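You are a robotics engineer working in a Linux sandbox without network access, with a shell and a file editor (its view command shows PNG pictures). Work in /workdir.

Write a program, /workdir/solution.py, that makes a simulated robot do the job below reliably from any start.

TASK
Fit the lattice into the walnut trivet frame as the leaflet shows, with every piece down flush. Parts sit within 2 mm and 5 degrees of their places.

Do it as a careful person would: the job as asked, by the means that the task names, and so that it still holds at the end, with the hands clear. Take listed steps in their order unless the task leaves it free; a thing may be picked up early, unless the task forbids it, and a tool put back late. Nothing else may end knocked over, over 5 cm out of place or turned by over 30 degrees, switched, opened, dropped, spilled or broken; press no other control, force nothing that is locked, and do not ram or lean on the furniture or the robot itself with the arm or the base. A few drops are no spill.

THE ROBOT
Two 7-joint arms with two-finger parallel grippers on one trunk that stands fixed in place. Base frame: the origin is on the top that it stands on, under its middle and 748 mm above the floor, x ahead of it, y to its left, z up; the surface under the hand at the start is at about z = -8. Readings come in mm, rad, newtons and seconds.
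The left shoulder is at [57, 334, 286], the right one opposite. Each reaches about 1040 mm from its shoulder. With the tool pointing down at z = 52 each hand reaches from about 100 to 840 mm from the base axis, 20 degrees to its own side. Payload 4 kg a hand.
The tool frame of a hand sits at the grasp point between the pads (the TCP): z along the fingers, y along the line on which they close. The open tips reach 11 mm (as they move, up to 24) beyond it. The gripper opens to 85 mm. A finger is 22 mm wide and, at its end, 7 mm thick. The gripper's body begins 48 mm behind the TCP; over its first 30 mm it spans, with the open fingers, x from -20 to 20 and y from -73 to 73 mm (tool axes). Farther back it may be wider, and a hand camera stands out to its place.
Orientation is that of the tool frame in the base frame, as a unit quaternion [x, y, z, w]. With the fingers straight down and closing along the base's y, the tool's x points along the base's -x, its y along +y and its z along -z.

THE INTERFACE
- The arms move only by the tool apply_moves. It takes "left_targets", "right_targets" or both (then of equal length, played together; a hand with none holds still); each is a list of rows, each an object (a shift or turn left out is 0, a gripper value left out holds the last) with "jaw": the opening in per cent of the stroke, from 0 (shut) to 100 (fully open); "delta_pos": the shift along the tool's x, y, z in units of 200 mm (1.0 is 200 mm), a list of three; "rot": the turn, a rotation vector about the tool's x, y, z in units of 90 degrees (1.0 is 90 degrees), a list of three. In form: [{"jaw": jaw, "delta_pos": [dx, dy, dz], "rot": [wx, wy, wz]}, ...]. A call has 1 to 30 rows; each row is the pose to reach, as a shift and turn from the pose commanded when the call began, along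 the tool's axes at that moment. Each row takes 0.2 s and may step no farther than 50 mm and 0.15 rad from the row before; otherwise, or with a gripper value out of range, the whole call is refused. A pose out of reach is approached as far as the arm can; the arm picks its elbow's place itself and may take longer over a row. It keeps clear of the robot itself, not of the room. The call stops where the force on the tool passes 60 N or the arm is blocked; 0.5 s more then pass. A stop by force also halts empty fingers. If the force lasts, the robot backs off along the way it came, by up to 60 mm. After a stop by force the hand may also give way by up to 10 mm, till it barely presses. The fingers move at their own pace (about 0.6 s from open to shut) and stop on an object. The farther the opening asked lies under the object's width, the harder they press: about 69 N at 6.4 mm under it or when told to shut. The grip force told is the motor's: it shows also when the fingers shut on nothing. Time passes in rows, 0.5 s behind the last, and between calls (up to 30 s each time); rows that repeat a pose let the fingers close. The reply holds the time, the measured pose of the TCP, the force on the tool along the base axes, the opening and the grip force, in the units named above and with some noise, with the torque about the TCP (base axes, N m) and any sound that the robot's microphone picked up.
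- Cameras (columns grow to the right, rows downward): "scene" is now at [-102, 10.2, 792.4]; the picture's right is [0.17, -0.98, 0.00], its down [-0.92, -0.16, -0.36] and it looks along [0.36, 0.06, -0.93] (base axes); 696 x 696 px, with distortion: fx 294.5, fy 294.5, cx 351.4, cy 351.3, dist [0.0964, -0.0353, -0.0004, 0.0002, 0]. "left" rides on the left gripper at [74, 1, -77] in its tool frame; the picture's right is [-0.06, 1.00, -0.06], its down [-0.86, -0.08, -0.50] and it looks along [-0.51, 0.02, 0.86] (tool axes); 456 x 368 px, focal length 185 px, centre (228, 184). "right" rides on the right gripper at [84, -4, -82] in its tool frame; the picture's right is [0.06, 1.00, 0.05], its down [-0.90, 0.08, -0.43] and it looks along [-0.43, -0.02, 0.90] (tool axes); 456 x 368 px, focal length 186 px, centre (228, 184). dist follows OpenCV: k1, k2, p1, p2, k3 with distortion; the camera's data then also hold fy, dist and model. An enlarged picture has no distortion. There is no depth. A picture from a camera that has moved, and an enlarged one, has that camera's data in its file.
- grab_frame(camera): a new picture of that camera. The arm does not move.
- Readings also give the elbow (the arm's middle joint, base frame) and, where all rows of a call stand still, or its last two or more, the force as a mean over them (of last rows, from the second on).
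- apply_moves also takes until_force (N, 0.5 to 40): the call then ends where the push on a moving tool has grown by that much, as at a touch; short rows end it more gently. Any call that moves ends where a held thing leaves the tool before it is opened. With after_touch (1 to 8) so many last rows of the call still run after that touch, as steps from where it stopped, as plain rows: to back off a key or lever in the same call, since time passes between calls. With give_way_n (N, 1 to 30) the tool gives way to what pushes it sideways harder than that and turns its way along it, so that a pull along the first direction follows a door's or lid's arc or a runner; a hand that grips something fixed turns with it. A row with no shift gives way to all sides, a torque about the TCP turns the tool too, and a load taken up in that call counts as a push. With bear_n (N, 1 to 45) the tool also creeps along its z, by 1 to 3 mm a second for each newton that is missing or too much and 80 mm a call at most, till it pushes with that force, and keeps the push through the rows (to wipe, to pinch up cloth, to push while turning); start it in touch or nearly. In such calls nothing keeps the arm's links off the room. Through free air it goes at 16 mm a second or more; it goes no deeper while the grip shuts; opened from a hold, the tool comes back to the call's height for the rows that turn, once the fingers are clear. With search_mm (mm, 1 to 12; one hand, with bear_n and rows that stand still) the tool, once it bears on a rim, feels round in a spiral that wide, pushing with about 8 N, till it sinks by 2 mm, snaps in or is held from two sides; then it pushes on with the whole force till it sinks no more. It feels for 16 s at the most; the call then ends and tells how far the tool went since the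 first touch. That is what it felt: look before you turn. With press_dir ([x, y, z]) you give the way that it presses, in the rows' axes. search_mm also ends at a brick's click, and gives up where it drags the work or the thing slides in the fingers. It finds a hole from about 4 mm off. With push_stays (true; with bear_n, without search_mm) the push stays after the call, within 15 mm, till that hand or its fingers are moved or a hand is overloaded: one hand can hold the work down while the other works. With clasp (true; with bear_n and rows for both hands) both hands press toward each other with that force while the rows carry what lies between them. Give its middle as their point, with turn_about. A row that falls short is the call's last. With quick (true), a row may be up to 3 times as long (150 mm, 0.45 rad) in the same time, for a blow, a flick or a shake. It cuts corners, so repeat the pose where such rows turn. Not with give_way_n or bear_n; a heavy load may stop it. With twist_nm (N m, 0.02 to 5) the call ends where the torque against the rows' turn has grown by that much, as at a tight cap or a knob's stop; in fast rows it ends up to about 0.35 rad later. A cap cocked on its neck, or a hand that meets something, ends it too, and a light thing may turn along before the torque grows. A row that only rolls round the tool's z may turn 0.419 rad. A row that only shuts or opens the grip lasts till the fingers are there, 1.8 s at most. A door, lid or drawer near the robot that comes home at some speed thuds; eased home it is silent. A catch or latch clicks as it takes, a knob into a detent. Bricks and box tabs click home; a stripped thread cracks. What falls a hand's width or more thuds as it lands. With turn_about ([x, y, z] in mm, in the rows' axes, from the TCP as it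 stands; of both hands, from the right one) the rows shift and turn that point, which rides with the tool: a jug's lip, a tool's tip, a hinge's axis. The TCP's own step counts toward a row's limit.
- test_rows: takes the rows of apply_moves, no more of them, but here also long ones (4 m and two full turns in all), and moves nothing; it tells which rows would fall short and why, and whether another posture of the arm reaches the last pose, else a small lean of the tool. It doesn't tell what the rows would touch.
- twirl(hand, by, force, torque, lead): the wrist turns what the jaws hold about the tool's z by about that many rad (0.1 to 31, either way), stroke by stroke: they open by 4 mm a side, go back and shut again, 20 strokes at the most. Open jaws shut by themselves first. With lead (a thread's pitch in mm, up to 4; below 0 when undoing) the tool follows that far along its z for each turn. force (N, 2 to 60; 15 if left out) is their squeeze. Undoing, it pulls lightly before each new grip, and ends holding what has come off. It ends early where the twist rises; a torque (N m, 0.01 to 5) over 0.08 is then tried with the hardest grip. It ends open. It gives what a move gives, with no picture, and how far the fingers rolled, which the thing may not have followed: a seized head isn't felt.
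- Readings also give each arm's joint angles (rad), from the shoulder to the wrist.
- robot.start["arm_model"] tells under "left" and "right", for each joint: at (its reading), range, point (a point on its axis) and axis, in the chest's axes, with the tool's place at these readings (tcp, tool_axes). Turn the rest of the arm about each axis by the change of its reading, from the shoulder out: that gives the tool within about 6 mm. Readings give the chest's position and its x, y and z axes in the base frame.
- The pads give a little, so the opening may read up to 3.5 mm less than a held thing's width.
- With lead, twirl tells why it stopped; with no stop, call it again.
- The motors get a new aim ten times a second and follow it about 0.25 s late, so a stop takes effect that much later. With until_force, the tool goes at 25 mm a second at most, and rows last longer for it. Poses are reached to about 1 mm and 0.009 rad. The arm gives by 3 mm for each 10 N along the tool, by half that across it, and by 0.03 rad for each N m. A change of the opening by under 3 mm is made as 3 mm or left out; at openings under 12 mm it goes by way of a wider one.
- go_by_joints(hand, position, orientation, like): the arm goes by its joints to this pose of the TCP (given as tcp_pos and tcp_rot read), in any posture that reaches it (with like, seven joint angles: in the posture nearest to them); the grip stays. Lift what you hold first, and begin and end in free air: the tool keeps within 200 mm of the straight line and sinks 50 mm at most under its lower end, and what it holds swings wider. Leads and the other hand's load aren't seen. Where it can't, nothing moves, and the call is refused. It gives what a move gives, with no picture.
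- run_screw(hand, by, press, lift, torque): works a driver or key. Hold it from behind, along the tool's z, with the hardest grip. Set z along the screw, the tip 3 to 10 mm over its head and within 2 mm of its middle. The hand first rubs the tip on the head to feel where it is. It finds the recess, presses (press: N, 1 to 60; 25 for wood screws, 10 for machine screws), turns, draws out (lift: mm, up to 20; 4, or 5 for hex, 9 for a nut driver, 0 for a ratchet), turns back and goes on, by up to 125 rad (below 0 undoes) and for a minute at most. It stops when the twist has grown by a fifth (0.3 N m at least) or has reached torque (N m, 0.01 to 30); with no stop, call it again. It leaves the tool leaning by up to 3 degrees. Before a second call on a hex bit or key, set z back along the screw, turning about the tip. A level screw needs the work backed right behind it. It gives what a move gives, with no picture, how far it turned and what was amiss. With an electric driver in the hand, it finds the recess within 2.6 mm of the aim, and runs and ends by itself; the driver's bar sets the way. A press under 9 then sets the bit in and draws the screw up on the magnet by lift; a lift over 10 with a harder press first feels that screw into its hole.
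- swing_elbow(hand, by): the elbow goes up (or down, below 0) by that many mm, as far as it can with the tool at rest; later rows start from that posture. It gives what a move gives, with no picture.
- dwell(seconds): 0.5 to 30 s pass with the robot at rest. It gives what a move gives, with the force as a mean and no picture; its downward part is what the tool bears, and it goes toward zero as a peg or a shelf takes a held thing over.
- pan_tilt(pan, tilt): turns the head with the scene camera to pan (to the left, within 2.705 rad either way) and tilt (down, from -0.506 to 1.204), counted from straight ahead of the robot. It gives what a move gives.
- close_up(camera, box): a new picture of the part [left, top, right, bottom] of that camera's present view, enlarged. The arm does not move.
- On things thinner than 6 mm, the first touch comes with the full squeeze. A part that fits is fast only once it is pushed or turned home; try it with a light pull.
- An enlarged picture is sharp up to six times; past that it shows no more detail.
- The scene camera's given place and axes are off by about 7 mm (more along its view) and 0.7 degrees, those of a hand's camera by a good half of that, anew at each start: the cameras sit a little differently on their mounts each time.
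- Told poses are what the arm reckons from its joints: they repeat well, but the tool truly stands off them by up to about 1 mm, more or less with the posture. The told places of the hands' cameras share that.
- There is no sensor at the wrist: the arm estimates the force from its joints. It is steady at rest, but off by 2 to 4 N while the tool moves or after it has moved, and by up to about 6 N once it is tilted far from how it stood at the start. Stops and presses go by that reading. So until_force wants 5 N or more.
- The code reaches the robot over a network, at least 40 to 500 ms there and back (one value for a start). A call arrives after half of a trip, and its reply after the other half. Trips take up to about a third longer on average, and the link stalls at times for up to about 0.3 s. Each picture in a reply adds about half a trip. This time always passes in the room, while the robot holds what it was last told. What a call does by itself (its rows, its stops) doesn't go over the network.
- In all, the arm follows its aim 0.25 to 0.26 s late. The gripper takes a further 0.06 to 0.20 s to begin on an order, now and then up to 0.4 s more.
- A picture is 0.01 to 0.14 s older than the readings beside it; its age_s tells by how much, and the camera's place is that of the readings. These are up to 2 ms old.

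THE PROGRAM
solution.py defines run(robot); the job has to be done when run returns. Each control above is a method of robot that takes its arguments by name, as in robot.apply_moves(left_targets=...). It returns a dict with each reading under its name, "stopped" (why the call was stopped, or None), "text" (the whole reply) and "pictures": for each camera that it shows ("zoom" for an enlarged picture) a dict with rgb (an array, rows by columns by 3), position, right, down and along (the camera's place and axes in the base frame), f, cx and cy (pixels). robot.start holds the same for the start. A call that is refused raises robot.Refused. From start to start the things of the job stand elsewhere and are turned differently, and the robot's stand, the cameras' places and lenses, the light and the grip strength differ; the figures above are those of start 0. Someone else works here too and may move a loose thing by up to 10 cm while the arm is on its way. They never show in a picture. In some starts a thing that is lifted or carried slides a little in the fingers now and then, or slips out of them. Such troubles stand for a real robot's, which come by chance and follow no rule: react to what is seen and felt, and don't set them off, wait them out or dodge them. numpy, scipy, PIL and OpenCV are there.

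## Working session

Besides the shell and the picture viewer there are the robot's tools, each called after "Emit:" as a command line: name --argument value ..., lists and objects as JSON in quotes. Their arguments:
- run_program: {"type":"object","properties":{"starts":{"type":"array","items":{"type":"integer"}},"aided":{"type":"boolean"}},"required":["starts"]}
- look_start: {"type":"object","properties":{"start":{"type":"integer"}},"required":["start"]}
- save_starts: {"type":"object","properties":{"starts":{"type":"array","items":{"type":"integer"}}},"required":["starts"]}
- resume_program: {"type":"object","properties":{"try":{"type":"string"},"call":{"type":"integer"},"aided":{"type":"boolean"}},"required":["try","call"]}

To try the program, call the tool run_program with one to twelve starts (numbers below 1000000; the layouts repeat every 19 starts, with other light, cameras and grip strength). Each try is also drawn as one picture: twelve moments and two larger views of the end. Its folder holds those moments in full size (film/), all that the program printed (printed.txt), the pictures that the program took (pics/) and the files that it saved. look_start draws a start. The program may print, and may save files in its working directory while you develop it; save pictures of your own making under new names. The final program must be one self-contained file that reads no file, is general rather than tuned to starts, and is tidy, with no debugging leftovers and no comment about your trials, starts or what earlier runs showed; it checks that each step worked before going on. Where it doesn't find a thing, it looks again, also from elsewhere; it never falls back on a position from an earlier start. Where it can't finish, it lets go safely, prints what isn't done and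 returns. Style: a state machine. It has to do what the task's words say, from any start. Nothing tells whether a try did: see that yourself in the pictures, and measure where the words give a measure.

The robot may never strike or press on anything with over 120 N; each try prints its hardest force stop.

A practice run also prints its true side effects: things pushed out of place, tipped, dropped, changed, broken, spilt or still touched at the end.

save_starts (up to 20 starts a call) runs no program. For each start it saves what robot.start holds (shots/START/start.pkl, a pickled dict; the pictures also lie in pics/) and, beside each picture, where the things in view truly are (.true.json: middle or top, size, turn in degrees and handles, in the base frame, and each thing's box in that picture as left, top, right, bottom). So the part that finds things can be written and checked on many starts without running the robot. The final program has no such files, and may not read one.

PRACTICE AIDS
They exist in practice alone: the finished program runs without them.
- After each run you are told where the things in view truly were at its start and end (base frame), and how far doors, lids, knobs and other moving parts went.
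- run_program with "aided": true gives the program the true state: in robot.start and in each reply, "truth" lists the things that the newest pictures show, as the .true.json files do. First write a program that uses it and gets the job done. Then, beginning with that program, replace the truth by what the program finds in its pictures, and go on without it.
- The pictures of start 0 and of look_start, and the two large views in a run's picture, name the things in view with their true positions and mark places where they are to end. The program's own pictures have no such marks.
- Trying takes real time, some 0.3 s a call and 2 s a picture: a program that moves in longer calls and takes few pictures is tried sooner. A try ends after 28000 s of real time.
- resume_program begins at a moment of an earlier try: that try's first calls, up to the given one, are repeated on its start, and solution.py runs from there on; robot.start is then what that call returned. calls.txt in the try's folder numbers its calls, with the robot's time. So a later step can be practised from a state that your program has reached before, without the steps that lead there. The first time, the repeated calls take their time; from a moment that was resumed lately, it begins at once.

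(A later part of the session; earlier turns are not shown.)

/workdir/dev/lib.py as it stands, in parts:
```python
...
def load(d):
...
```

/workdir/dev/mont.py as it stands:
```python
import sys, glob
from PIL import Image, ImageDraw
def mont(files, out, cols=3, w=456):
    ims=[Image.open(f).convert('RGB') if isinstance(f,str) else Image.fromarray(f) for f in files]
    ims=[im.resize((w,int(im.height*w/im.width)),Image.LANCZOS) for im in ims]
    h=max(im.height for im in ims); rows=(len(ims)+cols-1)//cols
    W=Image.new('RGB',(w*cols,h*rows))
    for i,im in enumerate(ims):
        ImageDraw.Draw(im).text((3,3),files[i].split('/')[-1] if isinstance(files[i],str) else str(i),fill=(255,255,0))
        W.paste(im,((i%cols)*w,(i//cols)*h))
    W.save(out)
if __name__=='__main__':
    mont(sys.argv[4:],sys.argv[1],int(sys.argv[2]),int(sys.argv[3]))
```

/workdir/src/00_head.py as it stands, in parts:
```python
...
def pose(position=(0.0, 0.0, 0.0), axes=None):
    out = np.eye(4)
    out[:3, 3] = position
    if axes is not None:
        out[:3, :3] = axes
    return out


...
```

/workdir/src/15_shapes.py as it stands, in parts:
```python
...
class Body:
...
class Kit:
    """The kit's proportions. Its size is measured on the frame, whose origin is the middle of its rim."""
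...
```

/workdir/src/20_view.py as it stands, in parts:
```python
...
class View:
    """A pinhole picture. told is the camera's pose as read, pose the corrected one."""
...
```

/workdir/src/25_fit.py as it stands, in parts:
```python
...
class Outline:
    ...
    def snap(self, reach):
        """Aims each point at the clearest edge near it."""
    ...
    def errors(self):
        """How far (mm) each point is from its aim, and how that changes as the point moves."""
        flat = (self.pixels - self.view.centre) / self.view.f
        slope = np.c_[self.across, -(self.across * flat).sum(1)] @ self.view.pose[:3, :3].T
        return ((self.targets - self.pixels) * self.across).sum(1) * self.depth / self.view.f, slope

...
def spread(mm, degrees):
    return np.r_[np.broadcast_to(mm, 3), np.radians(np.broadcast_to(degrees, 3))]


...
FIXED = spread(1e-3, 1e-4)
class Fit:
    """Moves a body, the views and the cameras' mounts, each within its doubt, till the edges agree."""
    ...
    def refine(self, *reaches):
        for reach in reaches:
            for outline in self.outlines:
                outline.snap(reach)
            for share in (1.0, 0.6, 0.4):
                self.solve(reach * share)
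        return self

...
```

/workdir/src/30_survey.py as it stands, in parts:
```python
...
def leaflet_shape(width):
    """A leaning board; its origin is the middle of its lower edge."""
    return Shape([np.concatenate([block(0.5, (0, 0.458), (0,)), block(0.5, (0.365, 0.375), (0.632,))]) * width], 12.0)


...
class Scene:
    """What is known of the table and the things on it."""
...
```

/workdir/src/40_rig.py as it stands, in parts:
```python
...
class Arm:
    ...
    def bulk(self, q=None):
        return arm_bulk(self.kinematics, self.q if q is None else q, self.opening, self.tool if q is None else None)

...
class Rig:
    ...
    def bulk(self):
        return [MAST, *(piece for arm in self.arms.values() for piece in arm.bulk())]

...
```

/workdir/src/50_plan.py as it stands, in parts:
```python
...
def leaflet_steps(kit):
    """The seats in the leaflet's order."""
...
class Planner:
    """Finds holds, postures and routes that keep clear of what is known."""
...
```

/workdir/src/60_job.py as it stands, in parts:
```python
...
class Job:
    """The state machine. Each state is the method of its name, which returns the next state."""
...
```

Emit:
run_program --starts '[0]' --aided true

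```text
start 0: the program ran to its end; ended at 588 s after 555 calls; force stops 0; side effects: none; picture: runs/011_start0/film.png
truly, at the start (base frame, mm): long lattice strip middle [498.0, 163.0, 1.0], turned 94.0 degrees; long lattice strip middle [448.0, 364.0, 1.0], turned 110.0 degrees; long lattice strip middle [276.0, 293.0, 10.0], turned 99.0 degrees; long lattice strip middle [326.0, 301.0, 10.0], turned 99.0 degrees; cherry corner brace middle [212.0, -36.0, 1.0], turned 137.0 degrees; cherry corner brace middle [421.0, -142.0, 1.0], turned -3.0 degrees; cherry corner brace middle [231.0, -223.0, 1.0], turned -54.0 degrees; cherry corner brace middle [536.0, -317.0, 1.0], turned -175.0 degrees; red notched brace middle [237.0, -139.0, 10.0], turned -178.0 degrees; red notched brace middle [452.0, -323.0, 10.0], turned 102.0 degrees; brace holder middle [387.0, -284.0, 0.0], turned -78.0 degrees; walnut trivet frame middle [369.0, -5.0, 16.0], turned -83.0 degrees; strip holder middle [252.0, 289.0, 0.0], turned -81.0 degrees; trivet leaflet middle [642.0, 6.0, 119.0], turned -81.0 degrees
truly, at the end (base frame, mm):
```

```bash
cd /workdir; cut -c1-220 runs/011_start0/o.txt
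```

```text
FIND_FRAME t=0
CALIBRATE t=24
  000 cal [0.8  0.74 0.81 0.86 0.81 0.86 0.9  0.87 0.89] 1.00 <369.0 -5.3 27.6|0.0 0.0 -83.4>
  parts s[498 163   1] r[ 237 -139    9] c[212 -36   1] c[ 231 -223    1] r[ 453 -323   10] c[ 421 -142    1] c[ 537 -318    1] s[448 364   1] s[277 293  10] s[326 301  10]
  cpu 8
CHOOSE t=92
  -> far lower strip left [448. 364.   1.] cost 0.2 off 0 lean 0 w 6 open 20
PICK t=92
  002 pre 0.82 <0.7 -0.3 0.4|-0.0 0.0 0.1> F [ 1. -2.  1.] w 20.0
  003 at <-0.2 0.0 0.6|-0.0 0.1 0.1> F [ 1. -1.  2.] w 20.0
INSPECT t=139
  004 load 0.84 1 <-0.5 -0.5 0.2|-0.6 -0.1 -0.2> F [ 1. -0. -0.] w 6.1
INSERT t=139
  005 frame [0.85 0.68 0.75] <-0.2 0.2 0.2|0.1 0.0 0.0> F [ 1. -1.  1.] w 6.1
  006 load 0.88 1 <0.6 0.4 -0.3|0.1 -0.1 -0.1> F [ 1. -1.  1.] w 6.1
  007 down True 0.50 <-0.0 0.0 -0.1|-0.0 0.0 0.1> F [ 0. -2.  1.] w 6.1
PRESS t=155
  008 press <0.0 -0.2 -0.6|-0.3 -0.0 -0.1> F [-1.  0. 13.] w 0.0
  009 press <-0.3 0.2 -0.5|0.2 -0.1 -0.1> F [ 0.  2. 12.] w 0.0
  010 seated 0.83 <-0.0 -0.0 1.7|0.2 -2.1 0.0> F [ 1. -1.  1.] w 0.0
CHOOSE t=168
  -> near lower strip left [498. 163.   1.] cost 1.6 off -7 lean -15 w 6 open 20
PICK t=168
  011 pre 0.74 <0.7 -0.6 -0.2|0.0 -0.0 0.1> F [ 2. -2.  1.] w 20.0
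  012 at <-0.6 0.3 -0.1|-0.1 0.1 0.0> F [ 1. -2.  2.] w 20.0
INSPECT t=182
  013 load 0.80 1 <-0.6 -0.5 -0.1|0.1 -0.0 0.2> F [ 1. -1. -1.] w 6.1
INSERT t=182
  014 frame [0.86 0.67 0.75] <0.1 0.1 -0.2|0.0 -0.0 0.0> F [2. 0. 2.] w 6.1
  015 load 0.85 1 <-0.2 0.3 -0.0|0.1 -0.0 -0.0> F [2. 0. 2.] w 6.1
  016 down True 0.50 <0.2 0.1 0.0|-0.1 -0.1 -0.2> F [ 1. -1.  3.] w 6.1
PRESS t=196
  017 press <-0.3 0.4 -0.8|-0.1 0.1 0.1> F [-2.  0. 13.] w 0.0
  018 press <-0.7 0.7 -0.9|0.0 -0.2 -0.4> F [-2.  1. 11.] w 0.0
  019 seated 0.85 <-0.3 -0.1 0.4|0.1 2.6 0.1> F [ 0. -1.  0.] w 0.0
CHOOSE t=210
  -> left upper strip right [326. 301.  10.] cost 0.2 off 0 lean 0 w 6 open 20
PICK t=210
  020 pre 0.93 <0.5 -0.5 -0.1|-0.0 0.0 -0.0> F [-1. -1.  1.] w 20.0
  021 at <0.0 -0.3 -0.3|-0.2 0.1 0.2> F [ 0. -2.  0.] w 20.0
INSPECT t=233
  022 load 0.85 1 <0.1 -0.2 -0.1|-0.6 0.1 0.2> F [ 1. -0. -1.] w 6.1
INSERT t=233
  023 frame [0.79 0.64 0.38] <-0.2 -0.3 -0.2|0.1 0.0 -0.0> F [-1. -0.  1.] w 6.1
  024 load 0.86 1 <-0.5 -0.5 -4.0|-0.2 3.5 -0.3> F [-1. -0.  1.] w 6.1
     apply_moves stopped in row 11 (right hand): the force on the tool changed by as much as was asked; the commanded pose now lies on the row's line, as far along as  ["stopped in row 11 (right hand): the force on the t
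  025 down False 0.50 <-0.4 -0.6 -8.3|0.2 0.7 -0.2> F [-2. -2.  1.] w 6.1
  026 down False 0.50 <-0.3 -0.9 -6.4|-0.2 1.2 -0.1> F [-5. -3. 13.] w 6.1
PRESS t=253
  027 press <0.3 0.2 -0.4|0.3 0.1 0.1> F [-2. -3. 12.] w 0.0
  028 press <0.5 -0.8 -0.6|0.0 -0.1 0.1> F [-2. -3.  9.] w 0.0
  029 seated 0.95 <0.0 -0.5 -6.1|-1.0 -1.0 0.2> F [ 0. -0. -0.] w 0.0
CHOOSE t=266
  -> right upper strip right [277. 293.  10.] cost 0.1 off 0 lean 0 w 6 open 20
PICK t=266
  030 pre 0.93 <0.4 -0.5 -0.2|-0.1 -0.1 0.1> F [ 0. -2. -0.] w 20.0
  031 at <-0.1 -0.6 0.3|-0.0 -0.1 -0.1> F [-0. -0.  0.] w 20.0
INSPECT t=280
  032 load 0.91 1 <-0.2 -0.7 0.8|-0.4 0.0 -0.1> F [-0. -0. -0.] w 6.1
INSERT t=280
  033 frame [0.82 0.67 0.4 ] <-0.3 -0.1 0.1|-0.0 -0.0 -0.2> F [-1. -1. -1.] w 6.1
  034 load 0.87 1 <-0.1 -0.6 -4.7|0.2 2.8 -0.2> F [-1. -1. -1.] w 6.1
     apply_moves stopped in row 11 (right hand): the force on the tool changed by as much as was asked; the commanded pose now lies on the row's line, as far along as  ["stopped in row 11 (right hand): the force on the t
  035 down False 0.50 <0.0 -0.0 -6.8|0.1 0.6 0.3> F [-2. -0.  1.] w 6.1
  036 down False 0.50 <-0.2 -0.2 -5.9|-0.3 1.1 0.1> F [-4. -2.  9.] w 6.1
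PRESS t=299
  037 press <0.3 -0.2 -0.2|-0.3 0.1 0.2> F [-3. -3. 11.] w 0.0
  038 press <0.6 -0.3 -0.0|0.1 -0.2 -0.3> F [-2. -3. 11.] w 0.0
  039 seated 0.93 <0.0 0.1 -6.8|-0.8 -0.9 0.3> F [-1. -0. -0.] w 0.0
CHOOSE t=312
  -> lower red brace left [ 237. -139.    9.] cost 0.2 off 0 lean 0 w 6 open 20
PICK t=312
  040 pre 0.87 <0.2 -0.0 -0.0|-0.3 -0.0 -0.0> F [1. 0. 2.] w 20.0
  041 at <-0.6 0.2 0.4|0.3 -0.0 -0.1> F [ 0. -2.  2.] w 20.0
INSPECT t=334
  042 load 0.79 1 <0.3 0.2 0.4|-0.5 -0.7 0.0> F [ 1. -0. -0.] w 6.1
INSERT t=334
  043 frame [0.86 0.65 0.8 ] <0.0 0.4 -0.2|0.1 -0.1 -0.4> F [ 1. -1.  1.] w 6.1
  044 load 0.73 1 <-0.5 0.2 0.3|-0.6 0.5 0.1> F [ 1. -1.  1.] w 6.1
  045 down True 0.50 <-0.0 0.3 -0.7|-0.1 -0.0 -0.3> F [ 1. -1.  2.] w 6.1
PRESS t=352
  046 press <0.1 0.1 -0.6|-0.0 -0.1 0.2> F [-2.  1. 15.] w 0.0
  047 seated 0.91 <2.3 -0.6 4.0|-0.4 -2.7 0.1> F [ 0. -1. -0.] w 0.0
CHOOSE t=359
  -> upper red brace right [ 453. -323.   10.] cost 0.1 off 0 lean -0 w 6 open 20
PICK t=359
  048 pre 0.88 <0.0 -0.7 -0.0|0.0 -0.0 0.2> F [-1. -1.  2.] w 20.0
  049 at <-0.4 -0.6 -0.1|-0.2 0.2 0.2> F [-1. -0. -0.] w 20.0
INSPECT t=379
  050 load 0.84 1 <0.2 0.7 -0.4|-0.3 -0.5 -0.0> F [-1. -1. -1.] w 6.1
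INSERT t=379
  051 frame [0.85 0.67 0.45] <0.0 -0.0 0.2|-0.1 -0.1 -0.5> F [-0. -0. -1.] w 6.1
  052 load 0.80 1 <-0.1 -0.2 0.3|-0.3 0.2 0.2> F [-0. -0. -1.] w 6.1
  053 down True 12.00 <-0.2 0.2 -12.2|0.2 -0.0 -0.3> F [ 0. -1.  0.] w 6.1
PRESS t=395
  054 press <-0.1 0.4 -0.1|-0.0 0.0 -0.2> F [-3. -3. 12.] w 0.0
  055 seated 0.81 <-1.9 0.3 -7.1|1.6 -0.5 0.3> F [-1. -2.  0.] w 0.0
CHOOSE t=402
  -> far left corner brace right [ 537. -318.    1.] cost 0.1 off 0 lean 0 w 6 open 20
PICK t=402
  056 pre 0.83 <-0.7 0.6 0.2|0.0 0.1 -0.1> F [-1.  0. -0.] w 20.0
  057 at <-0.2 0.5 0.0|0.1 -0.0 0.0> F [ 0. -0.  0.] w 20.0
INSPECT t=422
  058 load 0.81 1 <0.5 -0.2 0.1|-0.1 -0.7 -0.1> F [-2. -1. -1.] w 6.1
INSERT t=422
  059 frame [0.75 0.66 0.43] <0.3 0.1 0.1|0.0 -0.1 -0.4> F [-0. -0. -0.] w 6.1
  060 load 0.79 1 <-0.4 0.1 -0.9|-0.5 0.6 -0.1> F [-0. -0. -0.] w 6.1
  061 down True 0.50 <0.1 0.4 -0.3|0.0 -0.2 0.2> F [-1. -1.  0.] w 6.1
PRESS t=439
  062 press <-0.4 -0.9 -0.4|0.4 -0.0 -0.1> F [-4. -1.  9.] w 0.0
  063 seated 0.88 <1.4 0.0 5.0|0.2 -0.3 -0.0> F [-1. -1. -1.] w 0.0
CHOOSE t=446
  -> far right corner brace right [212. -36.   1.] cost 0.1 off 0 lean -0 w 6 open 20
PICK t=446
  064 pre 0.83 <0.3 -0.1 0.2|0.0 -0.1 -0.2> F [-0. -2. -0.] w 20.0
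  065 at <0.0 0.1 0.6|-0.0 -0.3 0.1> F [-2. -1.  0.] w 20.0
INSPECT t=464
  066 load 0.75 1 <-0.1 0.0 0.1|0.6 0.3 -0.0> F [-0. -0. -0.] w 6.1
INSERT t=464
  067 frame [0.81 0.64 0.45] <-0.1 -0.3 -0.3|0.0 0.0 -0.4> F [-0. -2.  0.] w 6.1
  068 load 0.84 1 <-0.3 -0.1 0.4|0.0 -0.0 -0.0> F [-0. -2.  0.] w 6.1
  069 down True 0.50 <-0.1 0.1 -0.9|-0.1 -0.1 0.2> F [-2. -0.  2.] w 6.1
PRESS t=482
     apply_moves stopped in row 11 (right hand): the force on the tool changed by as much as was asked; the commanded pose now lies on the row's line, as far along as  ["stopped in row 11 (right hand): the force on the t
  070 press <0.2 -0.1 -0.7|-0.0 -0.3 0.1> F [-1. -1.  1.] w 0.0
  071 seated 0.68 <0.9 -0.3 1.2|-1.8 -1.9 0.5> F [-0. -0. -1.] w 0.0
CHOOSE t=489
  -> near left corner brace left [ 231. -223.    1.] cost 0.2 off 0 lean -0 w 6 open 20
PICK t=489
  072 pre 0.85 <-0.1 0.3 0.2|-0.0 -0.1 -0.2> F [ 2. -2.  1.] w 20.0
  073 at <-0.5 0.5 0.3|0.3 -0.1 -0.1> F [-1. -1.  2.] w 20.0
INSPECT t=516
  074 load 0.80 1 <0.5 0.1 -0.6|0.3 0.3 -0.0> F [-0.  0. -1.] w 6.1
INSERT t=516
  075 frame [0.78 0.73] <0.2 0.6 0.0|0.1 -0.0 -0.4> F [ 1. -1.  1.] w 6.1
  076 load 0.77 1 <-0.4 -0.5 1.2|-0.0 0.2 -0.1> F [ 1. -1.  1.] w 6.1
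  077 down True 0.50 <-0.1 0.0 -0.9|-0.1 0.3 -0.3> F [ 0. -2.  3.] w 6.1
PRESS t=533
     apply_moves stopped in row 11 (left hand): the force on the tool changed by as much as was asked; the commanded pose now lies on the row's line, as far along as t ["stopped in row 11 (left hand): the force on the to
  078 press <0.3 0.3 -0.8|0.1 0.0 0.0> F [-0. -1.  1.] w 0.0
  079 seated 0.79 <-0.8 0.1 5.2|0.9 0.5 -0.1> F [ 1. -1. -1.] w 0.0
CHOOSE t=540
  -> near right corner brace left [ 421. -142.    1.] cost 4.7 off -22 lean -15 w 6 open 20
PICK t=540
  080 pre 0.82 <-0.3 0.1 0.3|-0.0 -0.1 -0.1> F [-0. -1.  2.] w 20.0
  081 at <-0.3 0.2 -0.1|-0.1 -0.2 0.1> F [ 1. -2.  3.] w 20.0
INSPECT t=559
  082 load 0.75 1 <0.5 0.1 0.8|-1.5 0.3 -0.1> F [0. 0. 0.] w 6.1
INSERT t=559
  083 frame [0.68 0.68] <0.2 0.3 -0.5|-0.1 0.1 -0.5> F [ 2. -2.  3.] w 6.1
  084 load 0.83 1 <-0.0 -0.1 -1.0|-0.0 -0.1 -0.2> F [ 2. -2.  3.] w 6.1
  085 down True 8.00 <-2.4 0.1 -7.6|0.0 0.1 -0.2> F [ 0. -1.  3.] w 6.1
PRESS t=572
  086 press <0.4 0.2 -0.9|-0.0 -0.1 -0.2> F [-1.  2. 14.] w 0.0
  087 seated 0.78 <-1.5 0.2 4.9|1.1 0.1 -0.0> F [ 1. -2.  1.] w 0.0
CHOOSE t=580
FINISH t=580
```

View /workdir/runs/011_start0/film.png

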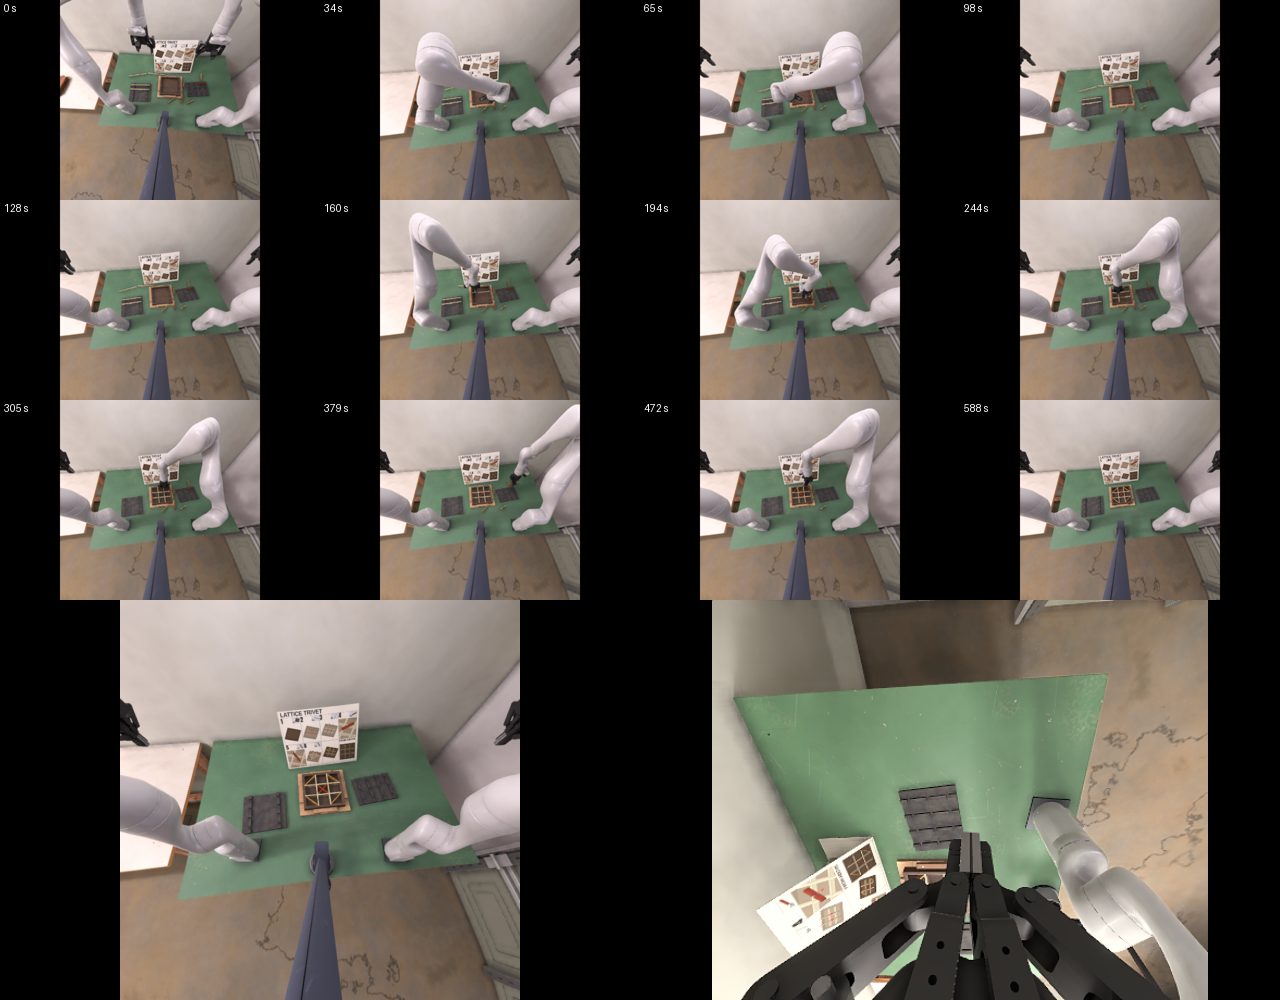

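```bash
cd /workdir && grep -m1 -o "stopped in row 11.*" runs/011_start0/calls.txt | cut -c1-400; du -sh runs/011_start0; df -h . | tail -1; python3 dev/mont.py pics/m.png 1 1500 runs/011_start0/n0{24,53,52}_load.jpg 2>/dev/null || python3 dev/mont.py pics/m.png 1 1500 runs/011_start0/n0{24,52}_load.jpg; ls runs/011_start0 | grep -v '^n'; ls runs/011_start0/pics | wc -l
```

```text
118M	runs/011_start0
/dev/vda        252G  2.1G   80G   3% /
calls.txt
film
film.png
o.txt
pics
printed.txt
solution.py
start.pkl
706
```

View /workdir/pics/m.png

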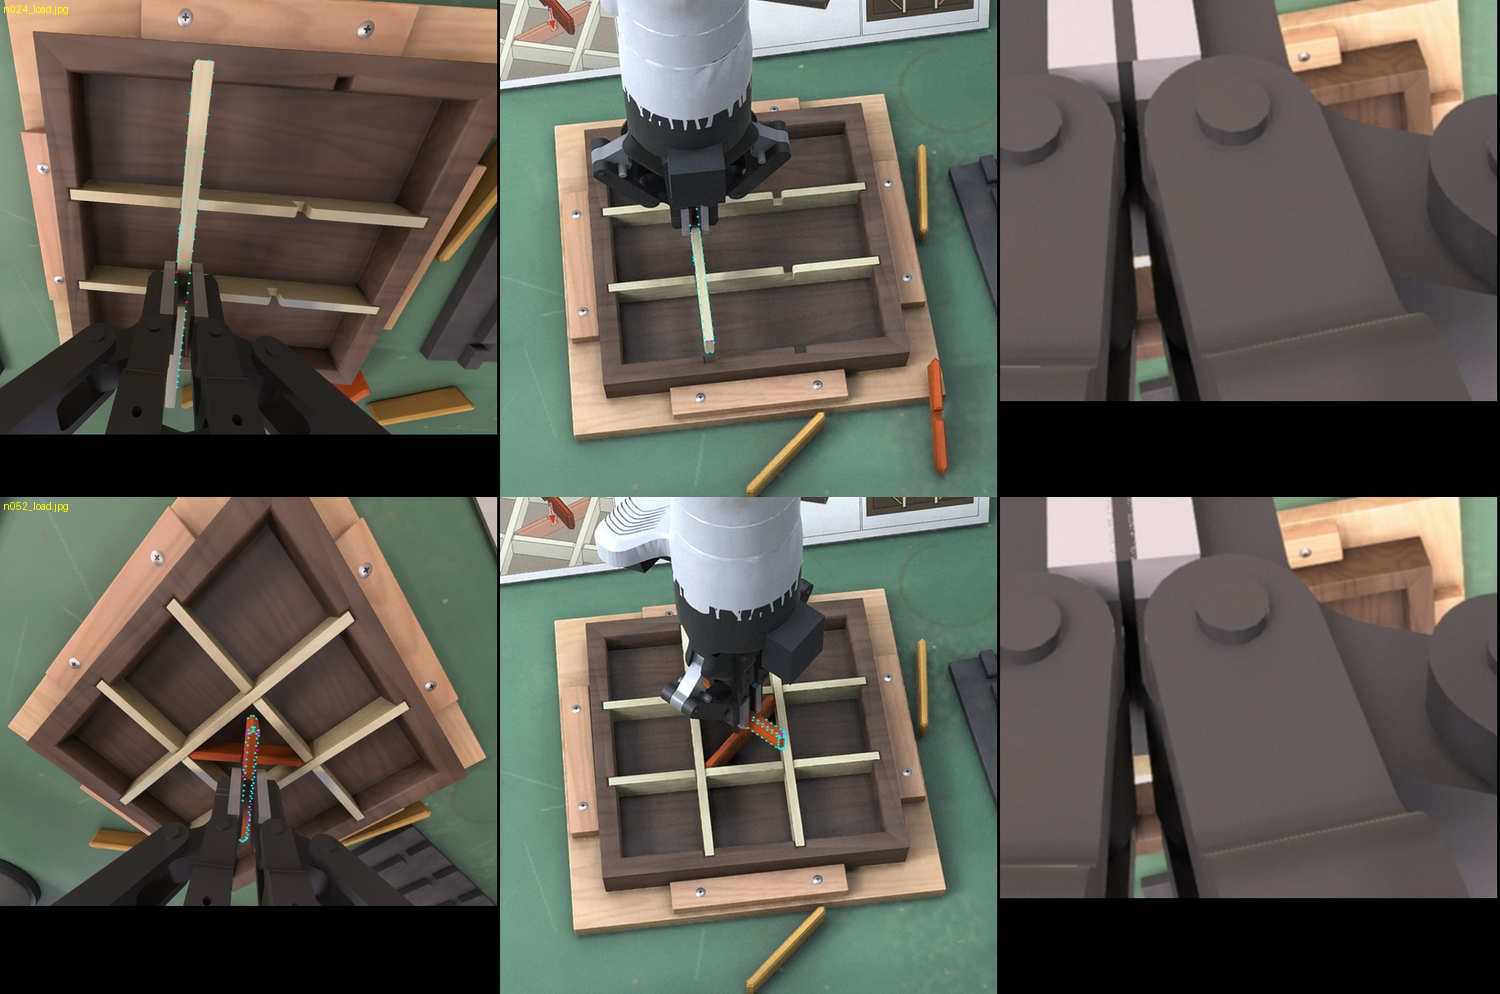

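```bash
cd /workdir && cat >> dev/lib.py <<'E'
class FakeRobot:
    Refused=Exception
    def __init__(s,start): s.start=start
def restore(f):
    D=pickle.load(open(f,'rb')); start=pickle.load(open(os.path.dirname(f)+'/start.pkl','rb'))
    job=Job(FakeRobot(start)); job.rig.reading=D['reading']; kit=Kit(D['scale']); sc=job.scene=Scene(kit,D['frame'])
    sc.table_span=D['span']; sc.leaflet=Body(leaflet_shape(D['leaflet'][0]),D['leaflet'][1],'leaflet')
    sc.holders=[Body(kit.holders[i],p,'holder') for i,p in D['holders']]
    sc.loose=[Body(kit.parts[k],p,k) for k,p in D['loose']]; sc.fitted=[Body(kit.parts[k],p,k) for k,p in D['fitted']]
    job.planner=Planner(job.rig,sc); job.seats=leaflet_steps(kit)
    for h,a in job.rig.arms.items():
        a.aim=a.tool
        if D['loads'][h]:
            k,p,w=D['loads'][h]; a.load=Body(kit.parts[k],p,k); a.load_width=w; job.arm=a
    job.note=lambda *a:None
    if 'views' in D:
        D['V']=[View(v['camera'],v['told'],v['origin'],v['f'],v['centre'],cv2.imdecode(v['jpg'],1),job.rig.bulk()) for v in D['views']]
        D['VF']=[replace(v,pose=u['pose']) for v,u in zip(D['V'],D['views'])]
    return job,D
E
cat > dev/t7.py <<'E'
from lib import *
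for f in sorted(glob.glob('/workdir/runs/011_start0/n*_seated.pkl')+glob.glob('/workdir/runs/011_start0/n*_load.pkl')+glob.glob('/workdir/runs/011_start0/n*_pre.pkl')):
    job,D=restore(f); sc=job.scene; b=Body(sc.kit.parts[D['kind']],D['start'],D['kind'])
    fit=Fit(b,D['V'][:1],spread((2,2,.01),(.01,.01,1)),[sc.frame,*sc.fitted],FIXED).refine(2,1,.6)
    o=fit.outlines[0]; o.snap(0.8); e,s=o.errors(); m=o.outer&(abs(o.tangents[:,0])>.9)&(o.trust>.5)
    sg=np.sign(s@fit.body.pose[:3,1])*np.sign(o.points[:,1])
    print(f[-16:],D['kind'],'bloom mm %.2f  px %.2f  grain %.2f'%(np.median((e*sg)[m]),np.median((e*sg)[m])/o.grain,o.grain))
E
cd dev; python3 t7.py
```

```text
rt0/n002_pre.pkl strip bloom mm 0.19  px 0.55  grain 0.34
t0/n004_load.pkl strip bloom mm 0.05  px 0.24  grain 0.19
t0/n006_load.pkl strip bloom mm 0.06  px 0.32  grain 0.17
/n010_seated.pkl strip bloom mm 0.23  px 0.66  grain 0.34
rt0/n011_pre.pkl strip bloom mm 0.10  px 0.46  grain 0.23
t0/n013_load.pkl strip bloom mm 0.02  px 0.08  grain 0.21
t0/n015_load.pkl strip bloom mm 0.06  px 0.31  grain 0.20
/n019_seated.pkl strip bloom mm 0.17  px 0.65  grain 0.27
rt0/n020_pre.pkl strip bloom mm 0.11  px 0.33  grain 0.32
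t0/n022_load.pkl strip bloom mm 0.25  px 1.26  grain 0.20
t0/n024_load.pkl strip bloom mm 0.14  px 0.82  grain 0.18
/n029_seated.pkl strip bloom mm 0.16  px 0.47  grain 0.33
rt0/n030_pre.pkl strip bloom mm 0.07  px 0.23  grain 0.32
t0/n032_load.pkl strip bloom mm -0.00  px -0.00  grain 0.19
t0/n034_load.pkl strip bloom mm 0.22  px 1.19  grain 0.19
/n039_seated.pkl strip bloom mm 0.17  px 0.60  grain 0.28
rt0/n040_pre.pkl red bloom mm 0.06  px 0.18  grain 0.32
t0/n042_load.pkl red bloom mm 0.02  px 0.13  grain 0.16
t0/n044_load.pkl red bloom mm 0.05  px 0.24  grain 0.21
/n047_seated.pkl red bloom mm 0.17  px 0.70  grain 0.25
rt0/n048_pre.pkl red bloom mm 0.12  px 0.39  grain 0.31
t0/n050_load.pkl red bloom mm 0.01  px 0.09  grain 0.16
t0/n052_load.pkl red bloom mm 0.03  px 0.15  grain 0.20
/n055_seated.pkl red bloom mm 0.23  px 0.87  grain 0.27
rt0/n056_pre.pkl cherry bloom mm 0.26  px 0.84  grain 0.31
t0/n058_load.pkl cherry bloom mm 0.05  px 0.34  grain 0.15
t0/n060_load.pkl cherry bloom mm 0.01  px 0.03  grain 0.23
/n063_seated.pkl cherry bloom mm 0.29  px 0.90  grain 0.32
rt0/n064_pre.pkl cherry bloom mm 0.20  px 0.65  grain 0.31
t0/n066_load.pkl cherry bloom mm 0.03  px 0.19  grain 0.15
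t0/n068_load.pkl cherry bloom mm 0.15  px 0.60  grain 0.24
/n071_seated.pkl cherry bloom mm 0.13  px 0.49  grain 0.27
rt0/n072_pre.pkl cherry bloom mm 0.22  px 0.69  grain 0.31
t0/n074_load.pkl cherry bloom mm -0.02  px -0.15  grain 0.15
t0/n076_load.pkl cherry bloom mm 0.09  px 0.37  grain 0.23
/n079_seated.pkl cherry bloom mm 0.26  px 0.81  grain 0.32
rt0/n080_pre.pkl cherry bloom mm 0.24  px 0.80  grain 0.30
t0/n082_load.pkl cherry bloom mm -0.10  px -0.39  grain 0.27
t0/n084_load.pkl cherry bloom mm -0.00  px -0.02  grain 0.18
/n087_seated.pkl cherry bloom mm 0.27  px 0.90  grain 0.30
```

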